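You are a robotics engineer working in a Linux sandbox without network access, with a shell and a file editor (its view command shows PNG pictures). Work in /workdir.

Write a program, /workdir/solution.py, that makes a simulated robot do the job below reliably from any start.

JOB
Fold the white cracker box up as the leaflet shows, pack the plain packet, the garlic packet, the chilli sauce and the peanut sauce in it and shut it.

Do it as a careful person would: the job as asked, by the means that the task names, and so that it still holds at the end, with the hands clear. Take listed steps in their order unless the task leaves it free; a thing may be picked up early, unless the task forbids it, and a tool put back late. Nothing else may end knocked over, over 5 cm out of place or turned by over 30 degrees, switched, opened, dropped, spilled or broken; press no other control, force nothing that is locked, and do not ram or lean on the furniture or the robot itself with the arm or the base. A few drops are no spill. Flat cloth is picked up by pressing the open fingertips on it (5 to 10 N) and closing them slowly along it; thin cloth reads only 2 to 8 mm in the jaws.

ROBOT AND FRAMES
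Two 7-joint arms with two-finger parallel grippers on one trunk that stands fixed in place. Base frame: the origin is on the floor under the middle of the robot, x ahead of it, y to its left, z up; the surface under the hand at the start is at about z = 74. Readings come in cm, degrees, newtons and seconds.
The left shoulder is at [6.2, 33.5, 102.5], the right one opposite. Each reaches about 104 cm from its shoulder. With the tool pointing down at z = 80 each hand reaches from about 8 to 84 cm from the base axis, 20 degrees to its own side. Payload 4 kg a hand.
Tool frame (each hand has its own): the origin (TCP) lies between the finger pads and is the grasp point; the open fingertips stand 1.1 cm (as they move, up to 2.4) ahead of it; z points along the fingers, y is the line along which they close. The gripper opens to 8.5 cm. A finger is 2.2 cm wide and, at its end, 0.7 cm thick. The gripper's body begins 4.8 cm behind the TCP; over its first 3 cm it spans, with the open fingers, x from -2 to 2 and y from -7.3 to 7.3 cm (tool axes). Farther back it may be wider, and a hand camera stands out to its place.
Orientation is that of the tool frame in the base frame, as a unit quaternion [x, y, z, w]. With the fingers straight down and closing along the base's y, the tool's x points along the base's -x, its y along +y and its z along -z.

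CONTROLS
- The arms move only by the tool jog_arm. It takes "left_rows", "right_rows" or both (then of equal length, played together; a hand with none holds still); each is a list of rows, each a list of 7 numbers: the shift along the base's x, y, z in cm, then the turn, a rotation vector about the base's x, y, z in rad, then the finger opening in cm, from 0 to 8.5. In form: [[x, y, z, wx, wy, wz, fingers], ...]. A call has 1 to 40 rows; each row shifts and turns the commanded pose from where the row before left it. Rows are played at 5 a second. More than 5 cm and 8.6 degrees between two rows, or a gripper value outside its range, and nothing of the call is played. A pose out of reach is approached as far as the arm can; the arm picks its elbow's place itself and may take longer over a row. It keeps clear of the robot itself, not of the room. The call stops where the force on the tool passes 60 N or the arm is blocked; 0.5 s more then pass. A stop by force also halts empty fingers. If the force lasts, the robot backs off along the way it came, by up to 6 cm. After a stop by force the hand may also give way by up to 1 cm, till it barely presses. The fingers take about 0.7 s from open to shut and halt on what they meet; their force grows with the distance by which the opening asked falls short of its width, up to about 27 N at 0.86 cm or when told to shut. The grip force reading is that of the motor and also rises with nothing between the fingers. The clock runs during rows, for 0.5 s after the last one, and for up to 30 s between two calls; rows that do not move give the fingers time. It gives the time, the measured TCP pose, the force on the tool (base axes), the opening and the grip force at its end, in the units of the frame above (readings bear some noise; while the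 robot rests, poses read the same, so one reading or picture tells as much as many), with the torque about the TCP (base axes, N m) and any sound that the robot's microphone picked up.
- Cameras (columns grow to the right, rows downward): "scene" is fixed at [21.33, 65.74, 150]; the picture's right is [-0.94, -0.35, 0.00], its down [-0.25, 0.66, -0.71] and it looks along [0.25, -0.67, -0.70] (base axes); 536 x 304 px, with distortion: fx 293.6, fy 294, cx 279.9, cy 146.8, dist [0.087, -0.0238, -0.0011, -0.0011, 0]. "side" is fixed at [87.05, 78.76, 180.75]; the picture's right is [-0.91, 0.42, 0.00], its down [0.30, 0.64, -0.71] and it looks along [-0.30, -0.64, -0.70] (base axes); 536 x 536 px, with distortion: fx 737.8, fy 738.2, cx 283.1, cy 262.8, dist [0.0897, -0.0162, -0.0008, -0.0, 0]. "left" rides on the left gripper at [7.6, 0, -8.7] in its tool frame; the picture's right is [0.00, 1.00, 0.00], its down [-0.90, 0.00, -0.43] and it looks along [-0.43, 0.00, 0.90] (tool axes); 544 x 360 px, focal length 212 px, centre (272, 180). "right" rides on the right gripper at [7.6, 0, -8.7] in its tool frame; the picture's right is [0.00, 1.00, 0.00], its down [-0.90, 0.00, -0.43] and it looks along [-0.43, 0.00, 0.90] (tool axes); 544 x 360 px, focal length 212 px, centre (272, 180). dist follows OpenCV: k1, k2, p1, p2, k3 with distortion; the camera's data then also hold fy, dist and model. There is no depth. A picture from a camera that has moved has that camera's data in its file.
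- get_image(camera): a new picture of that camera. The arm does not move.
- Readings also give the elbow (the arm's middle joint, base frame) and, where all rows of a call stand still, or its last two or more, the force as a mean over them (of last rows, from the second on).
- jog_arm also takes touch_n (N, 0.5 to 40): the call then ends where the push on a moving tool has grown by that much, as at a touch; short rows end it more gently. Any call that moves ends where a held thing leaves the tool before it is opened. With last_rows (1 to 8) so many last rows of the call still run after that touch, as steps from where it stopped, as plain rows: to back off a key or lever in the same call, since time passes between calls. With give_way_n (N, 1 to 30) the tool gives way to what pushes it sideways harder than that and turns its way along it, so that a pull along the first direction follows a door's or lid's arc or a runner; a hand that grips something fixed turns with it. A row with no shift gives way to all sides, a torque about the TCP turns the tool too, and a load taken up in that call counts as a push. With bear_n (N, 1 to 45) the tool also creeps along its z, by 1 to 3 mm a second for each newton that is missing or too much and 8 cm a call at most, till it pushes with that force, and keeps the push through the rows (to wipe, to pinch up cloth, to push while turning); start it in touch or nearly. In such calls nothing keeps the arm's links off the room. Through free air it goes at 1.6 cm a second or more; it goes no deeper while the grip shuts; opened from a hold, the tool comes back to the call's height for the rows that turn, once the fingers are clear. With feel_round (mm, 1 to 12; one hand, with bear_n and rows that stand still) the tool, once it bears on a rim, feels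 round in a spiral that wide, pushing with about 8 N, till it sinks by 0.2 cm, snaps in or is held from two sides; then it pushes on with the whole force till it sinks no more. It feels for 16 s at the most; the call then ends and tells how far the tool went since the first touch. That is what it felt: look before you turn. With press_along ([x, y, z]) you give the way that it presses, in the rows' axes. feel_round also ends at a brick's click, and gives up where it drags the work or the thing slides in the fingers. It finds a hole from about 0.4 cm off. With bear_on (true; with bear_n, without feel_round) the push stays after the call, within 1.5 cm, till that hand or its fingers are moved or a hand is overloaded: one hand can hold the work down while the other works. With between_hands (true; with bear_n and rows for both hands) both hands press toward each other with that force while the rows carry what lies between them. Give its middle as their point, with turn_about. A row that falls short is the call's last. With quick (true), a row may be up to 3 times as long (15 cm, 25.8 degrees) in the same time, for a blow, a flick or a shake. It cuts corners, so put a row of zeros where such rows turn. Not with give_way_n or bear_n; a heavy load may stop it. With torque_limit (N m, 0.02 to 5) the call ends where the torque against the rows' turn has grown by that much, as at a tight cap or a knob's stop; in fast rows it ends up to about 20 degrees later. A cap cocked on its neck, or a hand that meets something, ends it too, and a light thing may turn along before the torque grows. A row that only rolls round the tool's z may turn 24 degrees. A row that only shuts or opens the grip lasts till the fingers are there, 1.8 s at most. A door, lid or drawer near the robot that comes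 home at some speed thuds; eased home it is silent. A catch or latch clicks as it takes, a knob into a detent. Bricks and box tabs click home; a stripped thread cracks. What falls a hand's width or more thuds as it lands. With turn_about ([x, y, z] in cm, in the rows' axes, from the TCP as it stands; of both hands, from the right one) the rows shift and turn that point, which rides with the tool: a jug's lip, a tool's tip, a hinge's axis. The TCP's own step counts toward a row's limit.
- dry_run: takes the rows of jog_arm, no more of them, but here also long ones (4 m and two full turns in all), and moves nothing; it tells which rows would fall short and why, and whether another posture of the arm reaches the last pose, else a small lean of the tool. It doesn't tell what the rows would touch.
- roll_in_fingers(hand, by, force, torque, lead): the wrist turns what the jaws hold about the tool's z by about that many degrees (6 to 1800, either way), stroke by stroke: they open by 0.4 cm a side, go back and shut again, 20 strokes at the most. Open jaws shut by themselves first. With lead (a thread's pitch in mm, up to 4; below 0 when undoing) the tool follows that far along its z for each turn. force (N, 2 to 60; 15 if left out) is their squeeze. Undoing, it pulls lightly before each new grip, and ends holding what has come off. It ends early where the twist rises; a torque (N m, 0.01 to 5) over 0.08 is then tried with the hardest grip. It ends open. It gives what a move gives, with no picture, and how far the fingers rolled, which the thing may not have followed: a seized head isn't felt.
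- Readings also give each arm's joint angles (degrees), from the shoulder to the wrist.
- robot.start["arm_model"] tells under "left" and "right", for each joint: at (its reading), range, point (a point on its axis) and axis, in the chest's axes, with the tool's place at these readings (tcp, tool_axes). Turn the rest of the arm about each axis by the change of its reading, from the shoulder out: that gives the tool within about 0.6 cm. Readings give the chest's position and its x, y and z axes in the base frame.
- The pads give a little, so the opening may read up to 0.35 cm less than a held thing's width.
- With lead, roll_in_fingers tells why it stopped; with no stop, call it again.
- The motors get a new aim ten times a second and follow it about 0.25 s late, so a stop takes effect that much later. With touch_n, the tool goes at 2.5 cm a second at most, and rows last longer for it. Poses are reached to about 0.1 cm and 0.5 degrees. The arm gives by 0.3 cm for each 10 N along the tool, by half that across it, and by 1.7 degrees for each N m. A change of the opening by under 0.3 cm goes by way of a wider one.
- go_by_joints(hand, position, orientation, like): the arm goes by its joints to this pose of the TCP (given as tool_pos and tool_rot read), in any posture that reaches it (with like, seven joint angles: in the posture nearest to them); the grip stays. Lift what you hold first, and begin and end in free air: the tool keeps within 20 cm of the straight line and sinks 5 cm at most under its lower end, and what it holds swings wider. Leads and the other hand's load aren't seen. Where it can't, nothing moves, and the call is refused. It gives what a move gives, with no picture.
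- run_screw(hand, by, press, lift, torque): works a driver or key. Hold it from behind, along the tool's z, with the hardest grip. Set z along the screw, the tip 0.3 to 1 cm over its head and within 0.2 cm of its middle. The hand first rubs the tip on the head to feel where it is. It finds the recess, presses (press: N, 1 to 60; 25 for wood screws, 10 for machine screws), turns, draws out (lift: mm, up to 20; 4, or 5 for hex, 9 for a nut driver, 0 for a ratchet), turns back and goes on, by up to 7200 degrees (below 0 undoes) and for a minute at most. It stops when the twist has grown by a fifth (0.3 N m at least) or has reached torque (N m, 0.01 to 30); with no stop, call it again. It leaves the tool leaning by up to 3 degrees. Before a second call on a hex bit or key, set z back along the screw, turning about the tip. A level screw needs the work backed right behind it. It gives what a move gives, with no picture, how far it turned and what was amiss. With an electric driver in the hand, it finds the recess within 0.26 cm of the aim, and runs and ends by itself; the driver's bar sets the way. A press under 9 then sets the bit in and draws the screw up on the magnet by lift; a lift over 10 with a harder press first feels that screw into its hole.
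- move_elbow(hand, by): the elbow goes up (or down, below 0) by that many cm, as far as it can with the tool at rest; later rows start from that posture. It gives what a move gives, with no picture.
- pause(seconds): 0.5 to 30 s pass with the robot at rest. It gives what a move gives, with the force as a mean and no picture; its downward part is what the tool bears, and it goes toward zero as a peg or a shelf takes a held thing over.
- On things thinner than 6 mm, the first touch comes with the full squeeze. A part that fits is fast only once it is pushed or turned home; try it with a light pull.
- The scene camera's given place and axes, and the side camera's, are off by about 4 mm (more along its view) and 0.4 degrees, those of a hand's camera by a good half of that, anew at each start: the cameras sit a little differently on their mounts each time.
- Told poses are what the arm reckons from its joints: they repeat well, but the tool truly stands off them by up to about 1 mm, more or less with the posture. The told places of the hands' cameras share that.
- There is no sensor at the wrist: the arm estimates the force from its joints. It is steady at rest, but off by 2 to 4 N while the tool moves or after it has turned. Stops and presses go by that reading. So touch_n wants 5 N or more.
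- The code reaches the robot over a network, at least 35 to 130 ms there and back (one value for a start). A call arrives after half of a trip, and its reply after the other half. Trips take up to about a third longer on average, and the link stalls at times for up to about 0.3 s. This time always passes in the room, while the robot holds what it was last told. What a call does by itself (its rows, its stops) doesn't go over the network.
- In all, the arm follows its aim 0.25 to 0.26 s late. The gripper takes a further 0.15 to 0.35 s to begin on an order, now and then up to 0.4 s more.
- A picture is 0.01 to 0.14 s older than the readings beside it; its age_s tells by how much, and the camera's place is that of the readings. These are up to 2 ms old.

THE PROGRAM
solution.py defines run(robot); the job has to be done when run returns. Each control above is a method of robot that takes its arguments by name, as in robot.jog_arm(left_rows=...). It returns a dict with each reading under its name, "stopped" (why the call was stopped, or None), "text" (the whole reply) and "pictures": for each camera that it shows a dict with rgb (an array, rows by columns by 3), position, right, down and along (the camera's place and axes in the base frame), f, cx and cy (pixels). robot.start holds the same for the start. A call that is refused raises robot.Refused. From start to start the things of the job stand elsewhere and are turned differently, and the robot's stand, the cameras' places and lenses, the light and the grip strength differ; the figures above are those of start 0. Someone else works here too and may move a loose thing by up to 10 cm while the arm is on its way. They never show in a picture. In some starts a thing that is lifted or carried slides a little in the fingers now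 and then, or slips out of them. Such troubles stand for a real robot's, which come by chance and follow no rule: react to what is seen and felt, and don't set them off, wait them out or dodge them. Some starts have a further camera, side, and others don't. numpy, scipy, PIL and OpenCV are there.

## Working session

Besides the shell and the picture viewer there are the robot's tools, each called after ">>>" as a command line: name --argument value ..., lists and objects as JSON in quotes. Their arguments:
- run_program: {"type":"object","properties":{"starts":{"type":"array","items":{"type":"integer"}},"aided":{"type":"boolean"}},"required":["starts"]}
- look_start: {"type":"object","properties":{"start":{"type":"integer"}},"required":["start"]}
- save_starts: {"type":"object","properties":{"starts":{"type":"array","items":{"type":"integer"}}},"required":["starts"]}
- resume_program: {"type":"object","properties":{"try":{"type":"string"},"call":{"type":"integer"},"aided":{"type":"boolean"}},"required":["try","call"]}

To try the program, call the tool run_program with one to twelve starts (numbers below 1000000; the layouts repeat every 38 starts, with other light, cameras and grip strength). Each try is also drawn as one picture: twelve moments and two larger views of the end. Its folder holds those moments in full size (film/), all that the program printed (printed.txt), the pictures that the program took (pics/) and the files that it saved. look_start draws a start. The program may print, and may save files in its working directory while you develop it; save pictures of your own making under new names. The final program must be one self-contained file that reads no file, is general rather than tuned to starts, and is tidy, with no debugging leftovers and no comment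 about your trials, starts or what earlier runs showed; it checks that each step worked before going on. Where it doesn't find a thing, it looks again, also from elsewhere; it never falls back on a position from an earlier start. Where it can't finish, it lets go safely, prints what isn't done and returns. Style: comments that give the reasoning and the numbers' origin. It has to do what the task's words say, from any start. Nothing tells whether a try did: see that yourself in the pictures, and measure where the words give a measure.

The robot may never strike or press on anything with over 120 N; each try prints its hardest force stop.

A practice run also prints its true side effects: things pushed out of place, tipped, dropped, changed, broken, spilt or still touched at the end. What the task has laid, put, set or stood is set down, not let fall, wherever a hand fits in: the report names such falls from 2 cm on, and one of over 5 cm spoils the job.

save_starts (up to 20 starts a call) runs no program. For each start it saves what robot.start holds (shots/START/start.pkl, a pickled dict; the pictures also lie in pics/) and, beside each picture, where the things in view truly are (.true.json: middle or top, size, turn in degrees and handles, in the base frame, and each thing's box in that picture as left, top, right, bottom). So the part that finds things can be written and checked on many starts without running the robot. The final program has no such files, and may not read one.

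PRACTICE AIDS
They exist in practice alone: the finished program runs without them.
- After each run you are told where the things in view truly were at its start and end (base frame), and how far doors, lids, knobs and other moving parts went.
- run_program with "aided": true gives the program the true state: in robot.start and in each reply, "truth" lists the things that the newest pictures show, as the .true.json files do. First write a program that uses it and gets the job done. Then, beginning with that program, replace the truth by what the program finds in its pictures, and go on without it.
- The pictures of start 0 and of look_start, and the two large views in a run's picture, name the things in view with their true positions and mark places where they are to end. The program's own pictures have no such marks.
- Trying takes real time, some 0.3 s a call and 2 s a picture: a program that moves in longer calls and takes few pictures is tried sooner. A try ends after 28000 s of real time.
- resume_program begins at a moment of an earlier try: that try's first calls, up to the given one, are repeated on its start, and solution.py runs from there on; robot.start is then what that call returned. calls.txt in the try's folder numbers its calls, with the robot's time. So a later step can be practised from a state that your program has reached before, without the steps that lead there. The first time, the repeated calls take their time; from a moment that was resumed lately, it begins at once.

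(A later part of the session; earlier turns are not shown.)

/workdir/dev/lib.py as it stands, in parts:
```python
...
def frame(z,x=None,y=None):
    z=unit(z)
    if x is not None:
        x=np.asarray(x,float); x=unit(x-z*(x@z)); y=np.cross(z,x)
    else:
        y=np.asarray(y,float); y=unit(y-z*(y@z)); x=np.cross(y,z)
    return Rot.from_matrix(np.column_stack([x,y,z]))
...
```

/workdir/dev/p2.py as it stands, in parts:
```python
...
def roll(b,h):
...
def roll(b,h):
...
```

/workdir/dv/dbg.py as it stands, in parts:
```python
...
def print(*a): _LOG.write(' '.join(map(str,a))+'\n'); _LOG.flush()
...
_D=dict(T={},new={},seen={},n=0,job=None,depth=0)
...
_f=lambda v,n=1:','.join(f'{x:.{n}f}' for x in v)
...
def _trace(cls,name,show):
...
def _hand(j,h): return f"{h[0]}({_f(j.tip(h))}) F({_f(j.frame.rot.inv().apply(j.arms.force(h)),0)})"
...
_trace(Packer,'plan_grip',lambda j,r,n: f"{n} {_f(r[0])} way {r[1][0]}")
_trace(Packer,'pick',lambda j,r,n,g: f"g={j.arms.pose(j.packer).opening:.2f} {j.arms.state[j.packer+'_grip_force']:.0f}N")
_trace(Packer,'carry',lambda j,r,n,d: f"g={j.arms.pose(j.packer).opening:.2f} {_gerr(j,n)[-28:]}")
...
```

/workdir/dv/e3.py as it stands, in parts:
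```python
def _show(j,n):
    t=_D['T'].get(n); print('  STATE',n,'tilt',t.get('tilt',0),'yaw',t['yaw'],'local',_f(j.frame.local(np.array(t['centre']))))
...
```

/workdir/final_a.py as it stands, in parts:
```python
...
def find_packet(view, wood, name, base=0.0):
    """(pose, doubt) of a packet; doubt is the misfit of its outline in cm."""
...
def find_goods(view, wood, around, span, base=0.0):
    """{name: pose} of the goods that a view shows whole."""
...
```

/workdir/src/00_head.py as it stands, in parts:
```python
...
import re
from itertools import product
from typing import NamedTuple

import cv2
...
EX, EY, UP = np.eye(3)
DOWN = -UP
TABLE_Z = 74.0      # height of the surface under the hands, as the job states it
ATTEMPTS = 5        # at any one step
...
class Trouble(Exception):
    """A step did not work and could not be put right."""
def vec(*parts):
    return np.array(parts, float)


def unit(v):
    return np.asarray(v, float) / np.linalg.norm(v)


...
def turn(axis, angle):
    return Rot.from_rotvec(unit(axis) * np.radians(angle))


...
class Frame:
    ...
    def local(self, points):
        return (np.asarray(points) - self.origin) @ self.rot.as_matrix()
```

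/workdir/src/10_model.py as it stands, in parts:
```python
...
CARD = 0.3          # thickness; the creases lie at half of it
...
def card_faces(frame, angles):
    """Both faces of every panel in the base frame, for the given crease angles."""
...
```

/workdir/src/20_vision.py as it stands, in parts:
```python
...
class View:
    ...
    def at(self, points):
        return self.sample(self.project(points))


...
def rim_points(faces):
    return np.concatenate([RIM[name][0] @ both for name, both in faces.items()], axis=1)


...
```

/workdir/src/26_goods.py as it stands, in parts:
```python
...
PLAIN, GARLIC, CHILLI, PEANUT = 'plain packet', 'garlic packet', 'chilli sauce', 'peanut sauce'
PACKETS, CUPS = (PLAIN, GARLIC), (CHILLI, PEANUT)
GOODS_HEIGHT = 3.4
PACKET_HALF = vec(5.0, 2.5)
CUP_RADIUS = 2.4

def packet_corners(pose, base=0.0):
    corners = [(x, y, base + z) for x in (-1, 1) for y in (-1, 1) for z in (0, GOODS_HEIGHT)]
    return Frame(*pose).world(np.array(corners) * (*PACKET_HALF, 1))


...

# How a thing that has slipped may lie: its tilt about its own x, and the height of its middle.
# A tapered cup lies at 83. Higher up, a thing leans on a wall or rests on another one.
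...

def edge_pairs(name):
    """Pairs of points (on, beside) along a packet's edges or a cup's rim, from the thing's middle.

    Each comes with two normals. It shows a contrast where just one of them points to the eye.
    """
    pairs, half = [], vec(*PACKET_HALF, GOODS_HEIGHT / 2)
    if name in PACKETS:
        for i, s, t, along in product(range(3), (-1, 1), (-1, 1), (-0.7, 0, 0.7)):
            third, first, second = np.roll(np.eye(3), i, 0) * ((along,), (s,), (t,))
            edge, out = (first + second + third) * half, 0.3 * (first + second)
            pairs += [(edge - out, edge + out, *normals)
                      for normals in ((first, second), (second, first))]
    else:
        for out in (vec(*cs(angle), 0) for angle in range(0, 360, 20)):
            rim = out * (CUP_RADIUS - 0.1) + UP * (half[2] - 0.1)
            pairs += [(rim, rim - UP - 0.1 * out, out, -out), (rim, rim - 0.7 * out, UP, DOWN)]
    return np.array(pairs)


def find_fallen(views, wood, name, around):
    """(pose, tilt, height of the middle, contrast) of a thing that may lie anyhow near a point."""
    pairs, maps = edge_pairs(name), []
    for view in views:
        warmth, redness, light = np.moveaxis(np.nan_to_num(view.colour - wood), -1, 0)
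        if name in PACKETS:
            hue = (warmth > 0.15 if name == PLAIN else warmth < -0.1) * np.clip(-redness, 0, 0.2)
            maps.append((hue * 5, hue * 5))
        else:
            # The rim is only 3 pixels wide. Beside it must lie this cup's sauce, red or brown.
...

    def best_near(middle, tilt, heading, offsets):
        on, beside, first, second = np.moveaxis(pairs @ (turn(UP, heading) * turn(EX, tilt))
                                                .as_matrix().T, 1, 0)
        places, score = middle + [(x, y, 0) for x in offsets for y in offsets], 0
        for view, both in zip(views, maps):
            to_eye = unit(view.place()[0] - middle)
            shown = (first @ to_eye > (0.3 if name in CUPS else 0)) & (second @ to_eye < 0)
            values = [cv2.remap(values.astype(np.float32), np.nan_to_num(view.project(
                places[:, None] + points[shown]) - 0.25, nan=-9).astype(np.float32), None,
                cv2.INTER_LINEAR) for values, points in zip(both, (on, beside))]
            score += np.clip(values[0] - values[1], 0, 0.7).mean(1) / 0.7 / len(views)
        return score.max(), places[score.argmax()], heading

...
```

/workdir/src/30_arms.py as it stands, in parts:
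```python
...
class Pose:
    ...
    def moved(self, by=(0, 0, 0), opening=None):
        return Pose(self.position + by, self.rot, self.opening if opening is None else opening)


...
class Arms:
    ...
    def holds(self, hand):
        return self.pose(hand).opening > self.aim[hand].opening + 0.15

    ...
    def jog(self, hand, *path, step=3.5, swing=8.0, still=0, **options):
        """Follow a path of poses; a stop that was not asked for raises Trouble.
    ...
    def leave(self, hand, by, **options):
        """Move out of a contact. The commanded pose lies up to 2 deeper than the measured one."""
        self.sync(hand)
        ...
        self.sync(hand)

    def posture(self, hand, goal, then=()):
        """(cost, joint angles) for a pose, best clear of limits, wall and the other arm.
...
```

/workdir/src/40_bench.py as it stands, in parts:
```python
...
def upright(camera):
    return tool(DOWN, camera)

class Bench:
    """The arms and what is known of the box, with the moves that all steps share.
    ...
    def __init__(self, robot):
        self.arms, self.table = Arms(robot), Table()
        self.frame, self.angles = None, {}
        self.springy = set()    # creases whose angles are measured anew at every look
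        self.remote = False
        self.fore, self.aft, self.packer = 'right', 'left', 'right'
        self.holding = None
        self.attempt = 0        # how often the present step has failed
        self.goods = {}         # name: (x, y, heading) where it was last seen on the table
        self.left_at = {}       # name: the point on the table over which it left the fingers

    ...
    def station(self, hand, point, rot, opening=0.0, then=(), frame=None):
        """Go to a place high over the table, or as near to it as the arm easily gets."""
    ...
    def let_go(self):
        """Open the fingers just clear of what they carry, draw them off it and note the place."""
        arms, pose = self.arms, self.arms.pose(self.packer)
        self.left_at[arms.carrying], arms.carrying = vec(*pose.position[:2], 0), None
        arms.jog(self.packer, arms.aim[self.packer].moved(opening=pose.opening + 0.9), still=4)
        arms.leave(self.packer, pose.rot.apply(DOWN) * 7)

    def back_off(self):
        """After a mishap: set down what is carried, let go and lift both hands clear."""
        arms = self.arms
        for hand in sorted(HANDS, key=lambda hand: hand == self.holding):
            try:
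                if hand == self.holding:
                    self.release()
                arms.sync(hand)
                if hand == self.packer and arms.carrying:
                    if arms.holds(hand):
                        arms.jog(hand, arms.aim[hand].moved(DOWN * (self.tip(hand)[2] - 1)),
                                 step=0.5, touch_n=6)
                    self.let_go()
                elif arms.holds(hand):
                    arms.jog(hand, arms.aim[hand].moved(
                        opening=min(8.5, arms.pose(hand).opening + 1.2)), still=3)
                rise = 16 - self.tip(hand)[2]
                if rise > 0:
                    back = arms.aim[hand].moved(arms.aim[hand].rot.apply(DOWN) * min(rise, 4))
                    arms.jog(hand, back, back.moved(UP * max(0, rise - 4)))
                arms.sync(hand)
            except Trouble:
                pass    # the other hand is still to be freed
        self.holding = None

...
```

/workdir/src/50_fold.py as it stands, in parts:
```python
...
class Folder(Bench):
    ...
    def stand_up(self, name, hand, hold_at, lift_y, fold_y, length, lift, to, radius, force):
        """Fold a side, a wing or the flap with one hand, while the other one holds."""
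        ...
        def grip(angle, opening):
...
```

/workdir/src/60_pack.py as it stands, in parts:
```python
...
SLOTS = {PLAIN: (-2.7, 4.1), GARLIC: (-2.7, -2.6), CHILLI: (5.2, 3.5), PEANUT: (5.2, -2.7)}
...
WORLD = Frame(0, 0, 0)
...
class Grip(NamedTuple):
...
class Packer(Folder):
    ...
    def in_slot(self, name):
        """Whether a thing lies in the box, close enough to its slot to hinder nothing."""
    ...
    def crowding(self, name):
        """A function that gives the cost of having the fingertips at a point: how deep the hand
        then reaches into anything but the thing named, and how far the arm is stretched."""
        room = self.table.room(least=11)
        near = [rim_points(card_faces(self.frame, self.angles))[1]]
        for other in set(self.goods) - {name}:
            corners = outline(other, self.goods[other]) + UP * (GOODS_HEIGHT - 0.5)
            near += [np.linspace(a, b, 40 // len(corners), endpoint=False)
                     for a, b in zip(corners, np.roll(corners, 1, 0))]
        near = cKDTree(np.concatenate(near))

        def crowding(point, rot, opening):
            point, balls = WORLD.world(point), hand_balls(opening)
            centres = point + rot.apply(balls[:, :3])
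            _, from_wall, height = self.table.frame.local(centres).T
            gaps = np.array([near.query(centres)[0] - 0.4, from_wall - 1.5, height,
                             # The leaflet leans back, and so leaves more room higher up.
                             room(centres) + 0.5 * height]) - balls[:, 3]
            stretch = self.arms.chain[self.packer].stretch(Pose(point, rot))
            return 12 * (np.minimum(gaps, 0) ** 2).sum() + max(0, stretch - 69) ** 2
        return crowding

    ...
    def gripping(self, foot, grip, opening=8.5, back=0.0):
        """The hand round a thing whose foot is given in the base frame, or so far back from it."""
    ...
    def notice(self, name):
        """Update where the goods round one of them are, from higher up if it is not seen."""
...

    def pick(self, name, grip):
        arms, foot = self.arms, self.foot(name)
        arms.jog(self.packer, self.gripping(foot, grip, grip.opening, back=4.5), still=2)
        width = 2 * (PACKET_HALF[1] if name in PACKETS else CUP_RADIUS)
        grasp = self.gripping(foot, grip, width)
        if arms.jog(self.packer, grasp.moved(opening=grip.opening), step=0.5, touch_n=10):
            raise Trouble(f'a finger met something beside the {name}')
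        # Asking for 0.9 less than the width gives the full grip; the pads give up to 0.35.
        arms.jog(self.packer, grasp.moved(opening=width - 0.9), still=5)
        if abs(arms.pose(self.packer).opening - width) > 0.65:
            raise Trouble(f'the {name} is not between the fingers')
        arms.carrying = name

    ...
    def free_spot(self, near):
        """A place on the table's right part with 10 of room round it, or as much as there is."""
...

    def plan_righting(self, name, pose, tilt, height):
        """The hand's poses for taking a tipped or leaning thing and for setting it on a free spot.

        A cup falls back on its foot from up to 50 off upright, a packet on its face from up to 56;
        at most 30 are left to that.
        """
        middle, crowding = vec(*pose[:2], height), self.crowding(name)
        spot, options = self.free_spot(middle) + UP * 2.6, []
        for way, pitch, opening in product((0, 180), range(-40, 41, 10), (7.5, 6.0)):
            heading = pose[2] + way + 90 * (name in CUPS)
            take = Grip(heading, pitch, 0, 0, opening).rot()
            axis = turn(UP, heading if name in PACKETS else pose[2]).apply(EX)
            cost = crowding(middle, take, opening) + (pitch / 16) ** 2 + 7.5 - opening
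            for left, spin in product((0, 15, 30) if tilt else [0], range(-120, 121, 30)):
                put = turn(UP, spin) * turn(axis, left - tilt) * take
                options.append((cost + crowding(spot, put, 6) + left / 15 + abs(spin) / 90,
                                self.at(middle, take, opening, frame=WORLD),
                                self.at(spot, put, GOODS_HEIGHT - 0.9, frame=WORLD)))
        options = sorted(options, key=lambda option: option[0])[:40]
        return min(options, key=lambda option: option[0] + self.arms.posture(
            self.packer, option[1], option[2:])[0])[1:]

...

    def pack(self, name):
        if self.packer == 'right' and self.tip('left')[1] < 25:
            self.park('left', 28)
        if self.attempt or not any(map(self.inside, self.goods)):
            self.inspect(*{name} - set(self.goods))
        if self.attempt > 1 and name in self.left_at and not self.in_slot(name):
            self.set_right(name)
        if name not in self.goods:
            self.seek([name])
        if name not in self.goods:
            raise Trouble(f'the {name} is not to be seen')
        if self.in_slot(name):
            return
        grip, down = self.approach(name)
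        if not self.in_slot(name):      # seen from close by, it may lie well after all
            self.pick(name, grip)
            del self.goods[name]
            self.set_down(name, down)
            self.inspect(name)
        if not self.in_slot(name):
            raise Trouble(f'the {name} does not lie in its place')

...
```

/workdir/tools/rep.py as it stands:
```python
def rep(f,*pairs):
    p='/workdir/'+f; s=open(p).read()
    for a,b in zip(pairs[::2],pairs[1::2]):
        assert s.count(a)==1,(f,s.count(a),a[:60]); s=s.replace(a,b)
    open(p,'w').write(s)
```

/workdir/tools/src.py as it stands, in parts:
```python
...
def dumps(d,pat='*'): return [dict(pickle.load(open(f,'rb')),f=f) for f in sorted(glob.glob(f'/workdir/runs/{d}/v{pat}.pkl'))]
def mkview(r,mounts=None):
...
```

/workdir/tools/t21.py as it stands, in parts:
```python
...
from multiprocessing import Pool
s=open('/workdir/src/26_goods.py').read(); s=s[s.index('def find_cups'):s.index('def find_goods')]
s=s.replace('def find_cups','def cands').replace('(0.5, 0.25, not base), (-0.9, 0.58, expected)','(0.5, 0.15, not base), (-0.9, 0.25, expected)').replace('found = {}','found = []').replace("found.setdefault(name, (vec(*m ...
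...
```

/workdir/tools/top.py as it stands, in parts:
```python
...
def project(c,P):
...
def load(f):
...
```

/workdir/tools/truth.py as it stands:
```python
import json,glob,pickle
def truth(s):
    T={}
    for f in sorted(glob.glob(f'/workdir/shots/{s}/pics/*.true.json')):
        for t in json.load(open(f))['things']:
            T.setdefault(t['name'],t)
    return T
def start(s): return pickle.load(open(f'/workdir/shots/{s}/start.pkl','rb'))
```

```bash
cd /workdir; python3 - <<'EOF'
import sys,re; sys.path.insert(0,'tools')
from rep import rep
s=open('src/26_goods.py').read()
a=s.index("# How a thing that has slipped may lie"); b=s.index("def edge_pairs")
s=s[:a]+'''class Lie(NamedTuple):
    """How a thing that has slipped out of the fingers may come to rest."""
    height: float           # of its middle; 0.15 over the table's, as it may lie in the box
    tilt: float = 0.0
    axis: tuple = (1, 0, 0)     # of the tilt, in the thing's own frame


# Upright; on its side, which for a tapered cup is 83; with one end on a wall; on other goods.
LIES = {PACKETS: (Lie(1.85), Lie(2.65, 90), Lie(4.0, 30, (0, 1, 0)), Lie(3.0), Lie(5.4)),
        CUPS: (Lie(1.85), Lie(2.35, 83), Lie(5.4))}


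'''+s[b:]
a=s.index("    def best_near(middle")
s=s[:a]+'''    def contrasts(lie, middle, heading, shifts):
        rot = turn(UP, heading) * turn(lie.axis, lie.tilt)
        on, beside, first, second = np.moveaxis(pairs @ rot.as_matrix().T, 1, 0)
        places, total = middle + shifts[:, None], 0
        for view, both in zip(views, maps):
            to_eye = unit(view.place()[0] - middle)
            shown = (first @ to_eye > (0.3 if name in CUPS else 0)) & (second @ to_eye < 0)
            pixels = [np.nan_to_num(view.project(places + points[shown]) - 0.25, nan=-9)
                      for points in (on, beside)]
            inner, outer = (cv2.remap(values.astype(np.float32), at.astype(np.float32), None,
                                      cv2.INTER_LINEAR) for values, at in zip(both, pixels))
            total += np.clip(inner - outer, 0, 0.7).mean(1) / 0.7
        return total / len(views)

    finds = []
    for lie in LIES[PACKETS if name in PACKETS else CUPS]:
        middle = vec(*around[:2], TABLE_Z + lie.height)
        headings = np.arange(0, 360 if lie.tilt else 180 if name in PACKETS else 1, 15)
        # First the best match within 11, then the middle of the plateau that the pairs leave.
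        for span, step, plateau in ((11, 0.4, 1e-6), (0.8, 0.1, 0.08)):
            offsets = np.arange(-span, span + 0.01, step)
            shifts = np.array(list(product(offsets, offsets, [0])))
            scores = np.array([contrasts(lie, middle, heading, shifts) for heading in headings])
            weights = np.clip(scores - scores.max() + plateau, 0, None)
            middle = middle + np.average(shifts, 0, weights.sum(0))
            heading = np.average(headings, 0, weights.sum(1))
            headings = heading + np.arange(-15, 16, 3)
        finds.append((scores.max(), vec(*middle[:2], heading), lie))
    return max(finds, key=lambda found: found[0])
'''
s=s.replace('"""(pose, tilt, height of the middle, contrast) of a thing that may lie anyhow near a point."""','"""(contrast, pose, lie) of a thing that may lie anyhow near a point."""')
open('src/26_goods.py','w').write(s)
s=open('src/60_pack.py').read()
a=s.index("    def plan_righting"); b=s.index("    def pack(self")
s=s[:a]+'''    def plan_righting(self, name, pose, lie, width):
        """The hand's poses for taking a tipped or leaning thing and for setting it on a free spot.

        A cup falls back on its foot from up to 50 off upright, a packet on a face from up to 56;
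        at most 30 are left to that. A packet on its side may be turned either way.
        """
        middle, crowding = vec(*pose[:2], lie.height), self.crowding(name)
        spot, takes, options = self.free_spot(middle) + UP * 2.6, [], []
        for way, pitch, along, play in product((0, 180), range(-40, 41, 10), (-1, 0, 1),
                                               (2.6, 1.8, 1.1)):
            rot = Grip(pose[2] + way + 90 * (name in CUPS), pitch, 0, 0, 0).rot()
            length = turn(UP, pose[2]) * turn(lie.axis, lie.tilt)
            point = middle + along * length.apply(3 * EX if name in PACKETS else 0.5 * UP)
            takes.append((crowding(point, rot, width + play) + crowding(point, rot, width)
                          + (pitch / 16) ** 2 + abs(along) + 2 * (2.6 - play) ** 2,
                          self.at(point, rot, width + play, frame=WORLD)))
        tilts = {90: (60, -60), 83: (53, 68, 83)}.get(lie.tilt, [lie.tilt])
        for (cost, take), tilt, spin in product(sorted(takes, key=itemgetter(0))[:30], tilts,
                                                range(-120, 121, 30)):
            rot = turn(UP, spin) * turn(turn(UP, pose[2]).apply(lie.axis), -tilt) * take.rot
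            cost += crowding(spot, rot, width + 0.9) - abs(tilt) / 15 + abs(spin) / 90
            options.append((cost, take, self.at(spot, rot, width - 0.9, frame=WORLD)))
        return min(sorted(options, key=itemgetter(0))[:40], key=lambda option: option[0]
                   + self.arms.posture(self.packer, option[1], option[2:])[0])[1:]

    def set_right(self, name):
        """Find a thing where it has left the fingers. If it has come down on a wall of the box,
        it lies tipped or leans, and is first set on the table the right way up."""
        arms, hand, place, views = self.arms, self.packer, self.left_at[name], []
        self.goods.pop(name, None)
        for offset in ((-7, 0, 18), (0, -12, 21), (0, 12, 21), (5, 0, 18)):
            self.station(hand, place + offset, upright(EX), 8.5, frame=WORLD)
            views.append(arms.view(hand))
        contrast, pose, lie = find_fallen(views, self.table.colour[hand], name, place)
        if contrast < 0.5:      # a true match has 0.65 or more
            return
        if lie.height > 2:
            width = GOODS_HEIGHT if lie.tilt == 90 else breadth(name)
            take, put = self.plan_righting(name, pose, lie, width)
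            self.station(hand, (*pose[:2], 18), take.rot, take.opening, [take, put], WORLD)
            self.grasp(name, take, width, 7)
            take = arms.aim[hand]
            arms.jog(hand, take.moved(UP * 7), Pose(put.position + UP * 7, take.rot, put.opening),
                     put.moved(UP * 4), step=2, swing=5)
            arms.jog(hand, put.moved(DOWN), step=0.5, touch_n=6)
            self.let_go()
            self.goods[name] = self.left_at[name]
            self.station(hand, self.left_at[name] + UP * 17, upright(EX), 8.5, frame=WORLD)
            self.notice(name)
        else:
            self.goods[name] = pose

'''+s[b:]
open('src/60_pack.py','w').write(s)
rep('src/60_pack.py',
"        near = [rim_points(card_faces(self.frame, self.angles))[1]]\n",
"""        near = [np.linspace(faces, np.roll(faces, 1, 1), 40).reshape(-1, 3)
                for faces in card_faces(self.frame, self.angles).values()]
""",
'''    def pick(self, name, grip):
        arms, foot = self.arms, self.foot(name)
        arms.jog(self.packer, self.gripping(foot, grip, grip.opening, back=4.5), still=2)
        width = 2 * (PACKET_HALF[1] if name in PACKETS else CUP_RADIUS)
        grasp = self.gripping(foot, grip, width)
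        if arms.jog(self.packer, grasp.moved(opening=grip.opening), step=0.5, touch_n=10):
            raise Trouble(f'a finger met something beside the {name}')
        # Asking for 0.9 less than the width gives the full grip; the pads give up to 0.35.
        arms.jog(self.packer, grasp.moved(opening=width - 0.9), still=5)
''','''    def grasp(self, name, pose, width, back):
        """Feel the way down to a pose from so far back along the fingers, and close them."""
        arms = self.arms
        arms.jog(self.packer, pose.moved(pose.rot.apply(DOWN) * back), still=2)
        if arms.jog(self.packer, pose, step=0.5, touch_n=10):
            raise Trouble(f'a finger met something beside the {name}')
        # Asking for 0.9 less than the width gives the full grip; the pads give up to 0.35.
        arms.jog(self.packer, pose.moved(opening=width - 0.9), still=5)
''',
'''            self.pick(name, grip)
''','''            pose = self.gripping(self.foot(name), grip, breadth(name))
            self.grasp(name, pose.moved(opening=grip.opening), breadth(name), 4.2)
''',
"if self.attempt > 1 and name in","if self.attempt and name in")
rep('src/26_goods.py','''def packet_corners(''','''def breadth(name):
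    return 2 * (PACKET_HALF[1] if name in PACKETS else CUP_RADIUS)


def packet_corners(''')
rep('src/00_head.py',"from itertools import product\n","from itertools import product\nfrom operator import itemgetter\n")
rep('dv/dbg.py',"_trace(Packer,'pick',lambda j,r,n,g:","_trace(Packer,'grasp',lambda j,r,n,*g:")
EOF
cat > dv/e5.py <<'EOF'
_ff=find_fallen
def find_fallen(v,w,n,a):
    r=_ff(v,w,n,a); t=_D['T'][n]
    print('  FALLEN',n,tuple(r[2])[:2],'head %.0f'%r[1][2],'c %.2f'%r[0],'err',_f(r[1][:2]-t['centre'][:2]),'true',t.get('tilt',0),t['yaw'],'z %.1f'%(t['centre'][2]-74)); return r
_trace(Packer,'plan_righting',lambda j,r,*a:' | '.join(f"{_f(j.frame.local(p.position))} z({_f(p.rot.apply(UP),2)}) x({_f(p.rot.apply(EX),2)}) {p.opening:.1f}" for p in r))
_trace(Packer,'set_right',lambda j,r,n: _show(j,n) or n)
_lg=Bench.let_go
def _let(j):
    n=j.arms.carrying; print('  let go',n,_hand(j,j.packer),'g %.2f'%j.arms.pose(j.packer).opening); _lg(j)
Bench.let_go=_let
EOF
cat > tools/t23.py <<'EOF'
from src import *
import src,time
def test(d,rs,names,w):
    vs=[mkview(r) for r in rs]; T=rs[-1]['T']
    for n in names:
        c=np.array(T[n]['centre']); t=time.time(); s,p,lie=find_fallen(vs,w,n,c+(2.3,-3.1,0))
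        print(d[:3],n[:6],'true tilt',T[n].get('tilt',0),'yaw',T[n]['yaw'],'z %.1f'%(c[2]-74),'| got',lie[:2],'err',p[:2]-c[:2],'head %.0f'%p[2],'%.2f'%s,'%.0fs'%(time.time()-t))
if __name__=='__main__':
    w=pickle.load(open('/workdir/runs/093_start1391/s_16.pkl','rb'))['table']['colour']['right']
    test('096',dumps('096_start1391')[-3:],(CHILLI,GARLIC),w)
    test('097',dumps('097_start1391')[-3:],(CHILLI,PEANUT,GARLIC),w)
    D=dumps('095_start1391'); test('095',[D[i] for i in (4,5,10,11)],(PLAIN,CHILLI,GARLIC),w)
    D=[pickle.load(open(f,'rb')) for f in sorted(glob.glob('/workdir/runs/099_start1391/v3[345]*.pkl'))]; print(len(D)); test('099',D[1:5],(GARLIC,PLAIN,CHILLI),w); test('099',D[-4:],(GARLIC,PLAIN,CHILLI),w)
EOF
export OMP_NUM_THREADS=1 OPENBLAS_NUM_THREADS=1; cat tools/src.py | head -20; python3 tools/t23.py
```

```text
import glob,sys
sys.path.insert(0,'/workdir/tools')
exec(''.join(open(f).read() for f in sorted(glob.glob('/workdir/src/*.py'))))
from truth import truth,start
np.set_printoptions(precision=2,suppress=True,linewidth=200)
def truepose(T):
    b=T['white cracker box']; p={k.replace('white cracker box ',''):np.array(v['pivot'][:2]) for k,v in T.items() if 'pivot' in v}
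    yaw=b['yaw']
    if 'inner wall' in p and 'lid' in p: d=p['lid']-p['inner wall']; yaw=np.degrees(np.arctan2(d[1],d[0]))-90
    return vec(*b['centre'][:2],yaw)
import pickle
def dumps(d,pat='*'): return [dict(pickle.load(open(f,'rb')),f=f) for f in sorted(glob.glob(f'/workdir/runs/{d}/v{pat}.pkl'))]
def mkview(r,mounts=None):
    c=r['cam']; return View(c,r['pic'],r['opening'],mounts[c] if mounts else r['mount']) if c in HANDS else View(c,r['pic'])
def tile(ims,n=3,name='a'):
    H=max(i.shape[0] for i in ims); W=max(i.shape[1] for i in ims); ims=[cv2.copyMakeBorder(np.ascontiguousarray(i),0,H-i.shape[0],0,W-i.shape[1],0) for i in ims]
    while len(ims)%n: ims.append(ims[0]*0)
    cv2.imwrite(f'/workdir/view/{name}.png',np.vstack([np.hstack(ims[i:i+n]) for i in range(0,len(ims),n)])[:,:,::-1])
def overlay(v,frame,angles,reach=3):
    im=v.told['rgb'].copy(); im[np.isnan(v.colour[...,0])]//=2
096 chilli true tilt 83 yaw 145.0 z 2.2 | got (2.35, 83) err [0.22 0.01] head 2 0.85 1s
096 garlic true tilt 90 yaw -12.0 z 2.5 | got (3.0, 0.0) err [ 0.15 -0.03] head -6 0.54 3s
097 chilli true tilt 83 yaw 142.0 z 2.5 | got (2.35, 83) err [0.07 0.06] head 181 1.00 1s
097 peanut true tilt 83 yaw -11.0 z 2.2 | got (2.35, 83) err [0.36 0.04] head -2 0.91 1s
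097 garlic true tilt 180 yaw 2.0 z 2.0 | got (1.85, 0.0) err [-0.05  0.19] head 2 0.72 3s
095 plain  true tilt 30 yaw -2.0 z 3.9 | got (4.0, 30) err [0.15 0.08] head 178 0.86 4s
095 chilli true tilt 0 yaw 101.0 z 1.7 | got (1.85, 0.0) err [0.17 0.21] head 1 0.82 1s
095 garlic true tilt 0 yaw 9.0 z 1.7 | got (1.85, 0.0) err [0.09 0.07] head 9 0.87 4s
13
099 garlic true tilt 90 yaw 9.0 z 2.5 | got (3.0, 0.0) err [0.11 0.26] head 10 0.52 4s
099 plain  true tilt 0 yaw 0.0 z 2.0 | got (1.85, 0.0) err [0.01 0.38] head -1 0.83 3s
099 chilli true tilt 0 yaw 101.0 z 1.7 | got (1.85, 0.0) err [0.2 0.1] head -0 0.86 1s
099 garlic true tilt 90 yaw 9.0 z 2.5 | got (3.0, 0.0) err [0.11 0.35] head 9 0.52 4s
099 plain  true tilt 0 yaw 0.0 z 2.0 | got (1.85, 0.0) err [0.05 0.35] head -1 0.76 4s
099 chilli true tilt 0 yaw 101.0 z 1.7 | got (1.85, 0.0) err [0.21 0.09] head -0 0.88 1s
```

```bash
cd /workdir; python3 - <<'EOF'
s=open('src/26_goods.py').read()
a=s.index("    def contrasts(lie")
s=s[:a]+'''    def contrasts(lie, middle, heading, shifts):
        rot = turn(UP, heading) * turn(lie.axis, lie.tilt)
        on, beside, first, second = np.moveaxis(pairs @ rot.as_matrix().T, 1, 0)
        places, total = middle + shifts[:, None], 0
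        for view, both in zip(views, maps):
            to_eye = unit(view.place()[0] - middle)
            shown = (first @ to_eye > (0.3 if name in CUPS else 0)) & (second @ to_eye < 0)
            pixels = [np.nan_to_num(view.project(places + points[shown]) - 0.25, nan=-9)
                      for points in (on, beside)]
            inner, outer = (cv2.remap(values.astype(np.float32), at.astype(np.float32), None,
                                      cv2.INTER_LINEAR) for values, at in zip(both, pixels))
            total += np.clip(inner - outer, 0, 0.7).mean(1) / 0.7
        return total / len(views)

    def match(lie):
        """First the best of a wide search, then the middle of the plateau round it."""
        middle, headings = vec(*around[:2], TABLE_Z + lie.height), np.arange(0, 360, 15)
        wide, close = (np.array(list(product(steps, steps, [0])))
                       for steps in (np.linspace(-11, 11, 56), np.linspace(-0.8, 0.8, 17)))
        scores = np.array([contrasts(lie, middle, heading, wide) for heading in headings])
        i, j = np.unravel_index(scores.argmax(), scores.shape)
        middle, headings = middle + wide[j], headings[i] + np.arange(-15, 16, 3)
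        scores = np.array([contrasts(lie, middle, heading, close) for heading in headings])
        weights = np.clip(scores - scores.max() + 0.08, 0, None)
        middle += np.average(close, 0, weights.sum(0))
        return scores.max(), vec(*middle[:2], np.average(headings, 0, weights.sum(1))), lie
    return max(map(match, LIES[PACKETS if name in PACKETS else CUPS]), key=itemgetter(0))
'''
open('src/26_goods.py','w').write(s)
EOF
export OMP_NUM_THREADS=1 OPENBLAS_NUM_THREADS=1; python3 tools/t23.py | grep -v "true tilt 0"
cat > tools/t24.py <<'EOF'
# upright goods, from the views that ordinary runs took: how often are they called tipped?
from src import *
import sys,collections
out=collections.Counter()
for d in sorted(glob.glob('/workdir/runs/'+sys.argv[1]+'_*')):
    try: S=pickle.load(open(d+'/s_16.pkl','rb')); E=pickle.load(open(d+'/s_20.pkl','rb'))
    except Exception: continue
    hand=S['roles'][3]; w=S['table']['colour'][hand]
    D=[r for r in dumps(d.split('/')[-1]) if r['cam']==hand and S['n']<int(r['f'].split('/v')[-1][:3])<=E['n']+8]
    for n in SLOTS:
        groups=collections.defaultdict(list)
        for r in D:
            t=r['truth'].get(n)
            if t and np.hypot(*(np.array(t['centre'][:2])-r['pic']['position'][:2]))<22: groups[t['centre'][2]>75.85].append(r)
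        for inside,rs in groups.items():
            rs=rs[-3:]; c=np.array(rs[-1]['truth'][n]['centre'])
            if len(rs)<2: continue
            s,p,lie=find_fallen([mkview(r) for r in rs],w,n,c+(2.3,-3.1,0)); e=np.hypot(*(p[:2]-c[:2]))
            k='none' if s<0.5 else 'ok' if lie.height<2 and e<0.6 else 'WRONG'
            out[k]+=1
            if k!='ok': print(d[-9:],n[:6],'in' if inside else 'out',len(rs),k,lie[:2],'%.2f e%.1f'%(s,e),flush=True)
print(out)
EOF
(python3 tools/t24.py 093 > /tmp/a093 2>&1 &) ; timeout 560 python3 tools/t24.py 088; cat /tmp/a093
```

```text
096 chilli true tilt 83 yaw 145.0 z 2.2 | got (2.35, 83) err [0.22 0.01] head 2 0.85 3s
096 garlic true tilt 90 yaw -12.0 z 2.5 | got (2.65, 90) err [0.32 0.19] head 168 0.92 5s
097 chilli true tilt 83 yaw 142.0 z 2.5 | got (2.35, 83) err [0.07 0.06] head 181 1.00 3s
097 peanut true tilt 83 yaw -11.0 z 2.2 | got (2.35, 83) err [0.36 0.04] head -2 0.91 3s
097 garlic true tilt 180 yaw 2.0 z 2.0 | got (1.85, 0.0) err [-0.05  0.19] head 2 0.72 4s
095 plain  true tilt 30 yaw -2.0 z 3.9 | got (4.0, 30) err [0.15 0.08] head 178 0.86 4s
13
099 garlic true tilt 90 yaw 9.0 z 2.5 | got (2.65, 90) err [0.25 0.16] head 8 0.79 4s
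099 garlic true tilt 90 yaw 9.0 z 2.5 | got (2.65, 90) err [0.32 0.23] head 9 0.75 3s
start1000 plain  out 2 WRONG (3.0, 0.0) 0.90 e0.3
start1000 peanut in 2 WRONG (2.35, 83) 0.60 e9.4
start1081 plain  out 3 WRONG (3.0, 0.0) 0.72 e0.6
start1081 chilli in 2 WRONG (2.35, 83) 0.90 e0.8
start1081 peanut in 2 WRONG (2.35, 83) 0.77 e11.1
start1120 garlic in 3 WRONG (3.0, 0.0) 0.79 e0.2
start1120 peanut in 2 WRONG (2.35, 83) 0.96 e7.2
start1160 plain  out 2 WRONG (4.0, 30) 0.83 e0.2
start1200 garlic out 3 WRONG (4.0, 30) 0.93 e0.5
start1200 garlic in 3 WRONG (3.0, 0.0) 0.76 e0.2
start1200 peanut in 2 WRONG (2.35, 83) 0.85 e11.3
start1240 peanut in 2 WRONG (2.35, 83) 0.84 e10.2
_start881 plain  in 3 WRONG (1.85, 0.0) 0.99 e0.7
_start881 garlic in 3 WRONG (3.0, 0.0) 0.77 e0.3
_start881 peanut out 3 WRONG (2.35, 83) 0.85 e3.6
_start881 peanut in 2 WRONG (2.35, 83) 0.79 e10.8
_start921 plain  out 3 WRONG (4.0, 30) 0.73 e0.6
_start921 garlic out 3 WRONG (4.0, 30) 0.71 e0.4
_start921 peanut out 3 WRONG (2.35, 83) 0.95 e2.8
_start921 peanut in 2 WRONG (2.35, 83) 0.88 e7.2
Counter({'ok': 44, 'WRONG': 20})
start1331 plain  out 3 WRONG (3.0, 0.0) 0.82 e0.4
start1331 plain  in 3 WRONG (3.0, 0.0) 0.84 e0.4
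start1331 garlic in 3 WRONG (3.0, 0.0) 0.98 e0.3
start1331 peanut out 3 WRONG (2.35, 83) 0.88 e2.9
start1331 peanut in 2 WRONG (2.35, 83) 0.96 e0.8
start1391 garlic in 3 WRONG (3.0, 0.0) 0.80 e0.4
start1432 plain  in 3 WRONG (3.0, 0.0) 1.00 e0.2
start1432 garlic in 3 WRONG (3.0, 0.0) 0.80 e0.1
start1432 chilli in 2 WRONG (2.35, 83) 1.00 e0.7
start1432 peanut in 2 WRONG (2.35, 83) 0.82 e10.8
start1471 plain  out 2 WRONG (3.0, 0.0) 0.96 e0.6
start1471 garlic in 3 WRONG (3.0, 0.0) 0.81 e0.1
start1471 chilli in 2 WRONG (2.35, 83) 0.88 e0.5
start1471 peanut in 2 WRONG (2.35, 83) 0.54 e7.4
start1549 plain  out 2 WRONG (4.0, 30) 0.83 e0.1
start1549 garlic in 3 WRONG (3.0, 0.0) 0.81 e0.1
start1549 peanut out 3 WRONG (2.35, 83) 0.93 e2.7
start1549 peanut in 2 WRONG (2.35, 83) 0.64 e9.7
start1588 garlic in 3 WRONG (3.0, 0.0) 0.80 e0.3
start1588 chilli in 2 WRONG (2.35, 83) 0.86 e0.8
start1627 plain  in 3 WRONG (1.85, 0.0) 1.00 e0.6
start1627 garlic in 3 WRONG (3.0, 0.0) 0.81 e0.2
start1666 garlic in 3 WRONG (3.0, 0.0) 0.80 e0.4
```

```bash
cd /workdir; export OMP_NUM_THREADS=1 OPENBLAS_NUM_THREADS=1; pkill -f t24.py; cat > tools/t25.py <<'EOF'
from src import *
def test(d,rs,names,w):
    vs=[mkview(r) for r in rs]; T=rs[-1]['T']
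    for n in names:
        c=np.array(T[n]['centre']); out=[]
        for v in vs:
            f=find_goods(v,w,c+(1,-2,0),14,CARD*(c[2]>75.85))
            out.append('-' if n not in f else '%.1f,%.1f'%tuple(f[n][:2]-c[:2])+(' d%.2f'%find_packet(v,w,n)[1] if n in PACKETS else ''))
        print(d[:3],n[:6],'tilt',T[n].get('tilt',0),' | '.join(out))
w=pickle.load(open('/workdir/runs/093_start1391/s_16.pkl','rb'))['table']['colour']['right']
test('096',dumps('096_start1391')[-3:],(CHILLI,GARLIC),w)
test('097',dumps('097_start1391')[-3:],(CHILLI,PEANUT,GARLIC),w)
D=dumps('095_start1391'); test('095',[D[i] for i in (4,5,10,11)],(PLAIN,CHILLI,GARLIC),w)
D=[pickle.load(open(f,'rb')) for f in sorted(glob.glob('/workdir/runs/099_start1391/v3[345]*.pkl'))]; test('099',D[1:5],(GARLIC,PLAIN,CHILLI),w); test('099',D[-4:],(GARLIC,PLAIN,CHILLI),w)
EOF
python3 tools/t25.py
```

```text
096 chilli tilt 83 - | - | -0.3,1.1
096 garlic tilt 90 -0.1,0.4 d0.55 | -0.1,-0.0 d0.45 | 0.3,0.7 d0.47
097 chilli tilt 83 - | 0.4,-0.3 | 0.3,0.1
097 peanut tilt 83 - | - | 1.9,1.0
097 garlic tilt 180 - | -0.0,0.2 d0.10 | -
095 plain  tilt 30 - | - | 0.5,-0.0 d0.53 | 0.4,-0.2 d0.48
095 chilli tilt 0 0.2,0.2 | 0.2,0.2 | - | -0.1,0.2
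095 garlic tilt 0 0.2,0.1 d0.25 | 0.2,0.0 d0.30 | 0.2,0.0 d0.19 | -
099 garlic tilt 90 - | 0.5,-0.1 d0.52 | - | -
099 plain  tilt 0 -0.2,0.5 d0.24 | 0.1,0.1 d0.46 | -0.1,0.3 d0.30 | 0.1,0.3 d0.06
099 chilli tilt 0 0.3,0.1 | - | 0.2,0.1 | 0.3,0.2
099 garlic tilt 90 - | - | - | -0.7,0.3 d0.54
099 plain  tilt 0 0.1,0.2 d0.44 | -0.0,0.3 d0.29 | 0.1,0.3 d0.05 | -
099 chilli tilt 0 - | 0.2,0.1 | 0.3,0.1 | 0.2,0.1
```

```bash
cd /workdir; export OMP_NUM_THREADS=1 OPENBLAS_NUM_THREADS=1; cat > tools/t26.py <<'EOF'
from src import *
import src
ALL={k:tuple(v) for k,v in LIES.items()}
def each(vs,w,n,c):
    k=PACKETS if n in PACKETS else CUPS; out=[]
    for lie in ALL[k]:
        src.LIES[k]=(lie,); out.append(find_fallen(vs,w,n,c))
    src.LIES[k]=ALL[k]; return out
def test(d,rs,names,w):
    vs=[mkview(r) for r in rs]; T=rs[-1]['T']
    for n in names:
        c=np.array(T[n]['centre']); print(d[:3],n[:6],'tilt',T[n].get('tilt',0),' '.join('%.2f'%f[0] for f in each(vs,w,n,c+(1.3,-2.1,0))))
if __name__=='__main__':
    w=pickle.load(open('/workdir/runs/093_start1391/s_16.pkl','rb'))['table']['colour']['right']
    test('096',dumps('096_start1391')[-3:],(CHILLI,GARLIC),w)
    test('097',dumps('097_start1391')[-3:],(CHILLI,PEANUT,GARLIC),w)
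    D=dumps('095_start1391'); test('095',[D[i] for i in (4,5,10,11)],(PLAIN,CHILLI,GARLIC),w)
    D=[pickle.load(open(f,'rb')) for f in sorted(glob.glob('/workdir/runs/099_start1391/v3[345]*.pkl'))]; test('099',D[1:5],(GARLIC,PLAIN,CHILLI),w); test('099',D[-4:],(GARLIC,PLAIN,CHILLI),w)
EOF
python3 tools/t26.py
```

```text
096 chilli tilt 83 0.59 0.85 0.34
096 garlic tilt 90 0.48 0.92 0.51 0.55 0.39
097 chilli tilt 83 0.69 1.00 0.44
097 peanut tilt 83 0.68 1.00 0.46
097 garlic tilt 180 0.72 0.59 0.50 0.66 0.34
095 plain  tilt 30 0.53 0.52 0.86 0.52 0.65
095 chilli tilt 0 0.81 0.60 0.27
095 garlic tilt 0 0.87 0.67 0.52 0.62 0.34
099 garlic tilt 90 0.52 0.79 0.50 0.56 0.40
099 plain  tilt 0 0.83 0.66 0.61 0.78 0.41
099 chilli tilt 0 0.86 0.77 0.32
099 garlic tilt 90 0.45 0.75 0.46 0.52 0.37
099 plain  tilt 0 0.76 0.69 0.59 0.72 0.40
099 chilli tilt 0 0.89 0.77 0.31
```

```bash
cd /workdir; python3 - <<'EOF'
import sys,re; sys.path.insert(0,'tools')
from rep import rep
rep('src/26_goods.py',"Lie(4.0, 30, (0, 1, 0)), Lie(3.0), Lie(5.4))","Lie(4.0, 30, (0, 1, 0)), Lie(5.4))",
'''    axis: tuple = (1, 0, 0)     # of the tilt, in the thing's own frame

''','''    axis: tuple = (1, 0, 0)     # of the tilt, in the thing's own frame

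    def flat(self):
        return self.height < 2

''',
"    return max(map(match, LIES[PACKETS if name in PACKETS else CUPS]), key=itemgetter(0))\n",
'''    # What lies flat may match another lie about as well. What is tipped matches 0.25 better so.
    return max(map(match, LIES[PACKETS if name in PACKETS else CUPS]),
               key=lambda found: found[0] + 0.15 * found[2].flat())
''')
rep('src/40_bench.py',
"self.left_at = {}       # name: the point on the table over which it left the fingers",
"self.fallen = {}        # name: the point on the table over which it was lost in a mishap",
'''        """Open the fingers just clear of what they carry, draw them off it and note the place."""
        arms, pose = self.arms, self.arms.pose(self.packer)
        self.left_at[arms.carrying], arms.carrying = vec(*pose.position[:2], 0), None
''','''        """Open the fingers just clear of what they carry, and draw them off it."""
        arms, pose = self.arms, self.arms.pose(self.packer)
        arms.carrying = None
''',
'''                    if arms.holds(hand):
                        arms.jog(hand, arms.aim[hand].moved(DOWN''','''                    self.fallen[arms.carrying] = arms.pose(hand).position * (1, 1, 0)
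                    if arms.holds(hand):
                        arms.jog(hand, arms.aim[hand].moved(DOWN''')
s=open('src/60_pack.py').read()
a=s.index("    def set_right"); b=s.index("    def pack(self")
s=s[:a]+'''    def stand_up(self, name, pose, lie):
        """Take a tipped or leaning thing to a free spot and set it there the right way up."""
        arms, hand = self.arms, self.packer
        width = GOODS_HEIGHT if lie.tilt == 90 else breadth(name)
        take, put = self.plan_righting(name, pose, lie, width)
        self.station(hand, (*pose[:2], 18), take.rot, take.opening, [take, put], WORLD)
        self.grasp(name, take, width, 7)
        across = Pose(put.position + UP * 7, take.rot, put.opening)
        arms.jog(hand, arms.aim[hand].moved(UP * 7), across, put.moved(UP * 4), step=2, swing=5)
        arms.jog(hand, put.moved(DOWN), step=0.5, touch_n=6)
        self.let_go()
        return put.position * (1, 1, 0)

    def set_right(self, name):
        """See how a thing lies that was lost on the way, as one of the walls may have tipped it."""
        place = self.fallen.pop(name)
        for _ in range(ATTEMPTS):
            views = []
            for offset in ((-7, 0, 18), (0, -12, 21), (0, 12, 21), (5, 0, 18)):
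                self.station(self.packer, place + offset, upright(EX), 8.5, frame=WORLD)
                views.append(self.arms.view(self.packer))
            contrast, pose, lie = find_fallen(views, self.table.colour[self.packer], name, place)
            if contrast < 0.5:      # a true match has 0.7 or more
                return
            if lie.flat():
                self.goods[name] = pose
                return
            self.goods.pop(name, None)
            try:
                place = self.stand_up(name, pose, lie)
            except Trouble as trouble:
                print(f'Could not stand the {name} up: {trouble}.')
                self.back_off()
                place = self.fallen.pop(name, place)

'''+s[b:]
open('src/60_pack.py','w').write(s)
rep('src/60_pack.py',"        if self.attempt and name in self.left_at and not self.in_slot(name):\n","        if name in self.fallen:\n")
EOF
./build e3.py e5.py e4.py
```

```text
(no output)
```

>>> resume_program --try "093_start1391" --call 273 --aided true

```text
start 1391: the program ran to its end; ended at 891 s after 183 calls; force stops 0; side effects: none; picture: runs/100_start1391/film.png
truly, at the start (base frame, cm): white cracker box middle [43.7, 5.4, 74.1], turned -5.0 degrees; plain packet middle [28.8, -19.1, 75.7], turned 5.0 degrees; white cracker box inside top [43.7, 5.6, 74.3], turned -5.0 degrees; garlic packet middle [41.4, -31.0, 75.7], turned 9.0 degrees; chilli sauce middle [50.0, -20.5, 75.7], turned 101.0 degrees; peanut sauce middle [56.9, -33.3, 75.7], turned -54.0 degrees; white cracker box right side middle [55.7, 4.4, 74.1], turned to 0.0 degrees (shut 90.0, open 0.0); white cracker box front wall middle [42.8, -5.1, 74.1], turned to -0.0 degrees (shut 90.0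, open 0.0); white cracker box back wall middle [44.5, 16.0, 74.1], turned to -0.0 degrees (shut 90.0, open 0.0); white cracker box wall top middle [42.6, -7.8, 74.1], turned to -0.0 degrees (shut 90.0, open 0.0); white cracker box left side middle [31.6, 6.4, 74.1], turned to 0.0 degrees (shut 90.0, open 0.0); white cracker box right front ear middle [54.8, -6.3, 74.1], turned to -0.0 degrees (shut 90.0, open 0.0); white cracker box right back ear middle [56.5, 14.9, 74.1], turned to 0.0 degrees (shut 90.0, open 0.0); white cracker box inner wall middle [42.4, -10.5, 74.1], turned to 0.0 degrees (shut 90.0, open 0.0); white cracker box left front ear middle [30.8, -4.3, 74.1], turned to -0.0 degrees (shut 90.0, open 0.0); white cracker box left back ear middle [32.5, 16.9, 74.1], turned to 0.0 degrees (shut 90.0, open 0.0)
truly, at the end (base frame, cm): white cracker box middle [56.7, -23.6, 76.3], turned -131.0 degrees; plain packet middle [59.4, -20.0, 78.2], turned -131.0 degrees; white cracker box inside top [56.8, -23.6, 76.5], turned -131.0 degrees; garlic packet middle [55.8, -16.9, 76.8], turned -131.0 degrees; chilli sauce middle [47.7, -24.9, 77.1], turned 54.0 degrees; peanut sauce middle [56.9, -33.3, 75.7], turned -54.0 degrees; slotted post middle [28.5, 39.2, 82.0], turned -90.0 degrees; clear pane middle [44.2, 46.5, 81.4], turned -90.0 degrees; blue pane middle [48.7, 46.5, 81.4], turned -90.0 degrees; blue pane middle [39.7, 46.5, 81.4], turned -90.0 degrees; blue pane middle [53.2, 46.5, 81.4], turned -90.0 degrees; slotted post middle [28.5, 44.4, 82.0], turned -90.0 degrees; white cracker box wall top middle [50.0, -17.8, 78.8], turned to 92.2 degrees (shut 90.0, open 0.0); pane holder middle [46.5, 46.5, 75.7], turned -90.0 degrees; white cracker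 box front wall middle [50.3, -18.0, 76.5], turned to 89.4 degrees (shut 90.0, open 0.0); white cracker box inner wall middle [50.8, -18.4, 76.7], turned to 86.9 degrees (shut 90.0, open 0.0)
truly, parts that move: white cracker box right side turns from 90 (shut) to 0 (open) degrees: 0 at the start, 0 to 161.3 on the way, 90.5 at the end; white cracker box front wall turns from 90 (shut) to 0 (open) degrees: -0 at the start, -0 to 90.7 on the way, 89.4 at the end; white cracker box back wall turns from 90 (shut) to 0 (open) degrees: -0 at the start, -0.2 to 36.1 on the way, 35.4 at the end; white cracker box wall top turns from 90 (shut) to 0 (open) degrees: -0 at the start, -0 to 98.3 on the way, 92.2 at the end; white cracker box left side turns from 90 (shut) to 0 (open) degrees: 0 at the start, 0 to 161.2 on the way, 90 at the end; white cracker box right front ear turns from 90 (shut) to 0 (open) degrees: -0 at the start, -78.9 to 146.9 on the way, 89.6 at the end; white cracker box right back ear turns from 90 (shut) to 0 (open) degrees: 0 at the start, -78.9 to 152.6 on the way, 88 at the end; white cracker box inner wall turns from 90 (shut) to 0 (open) degrees: 0 at the start, 0 to 108.3 on the way, 86.9 at the end
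```

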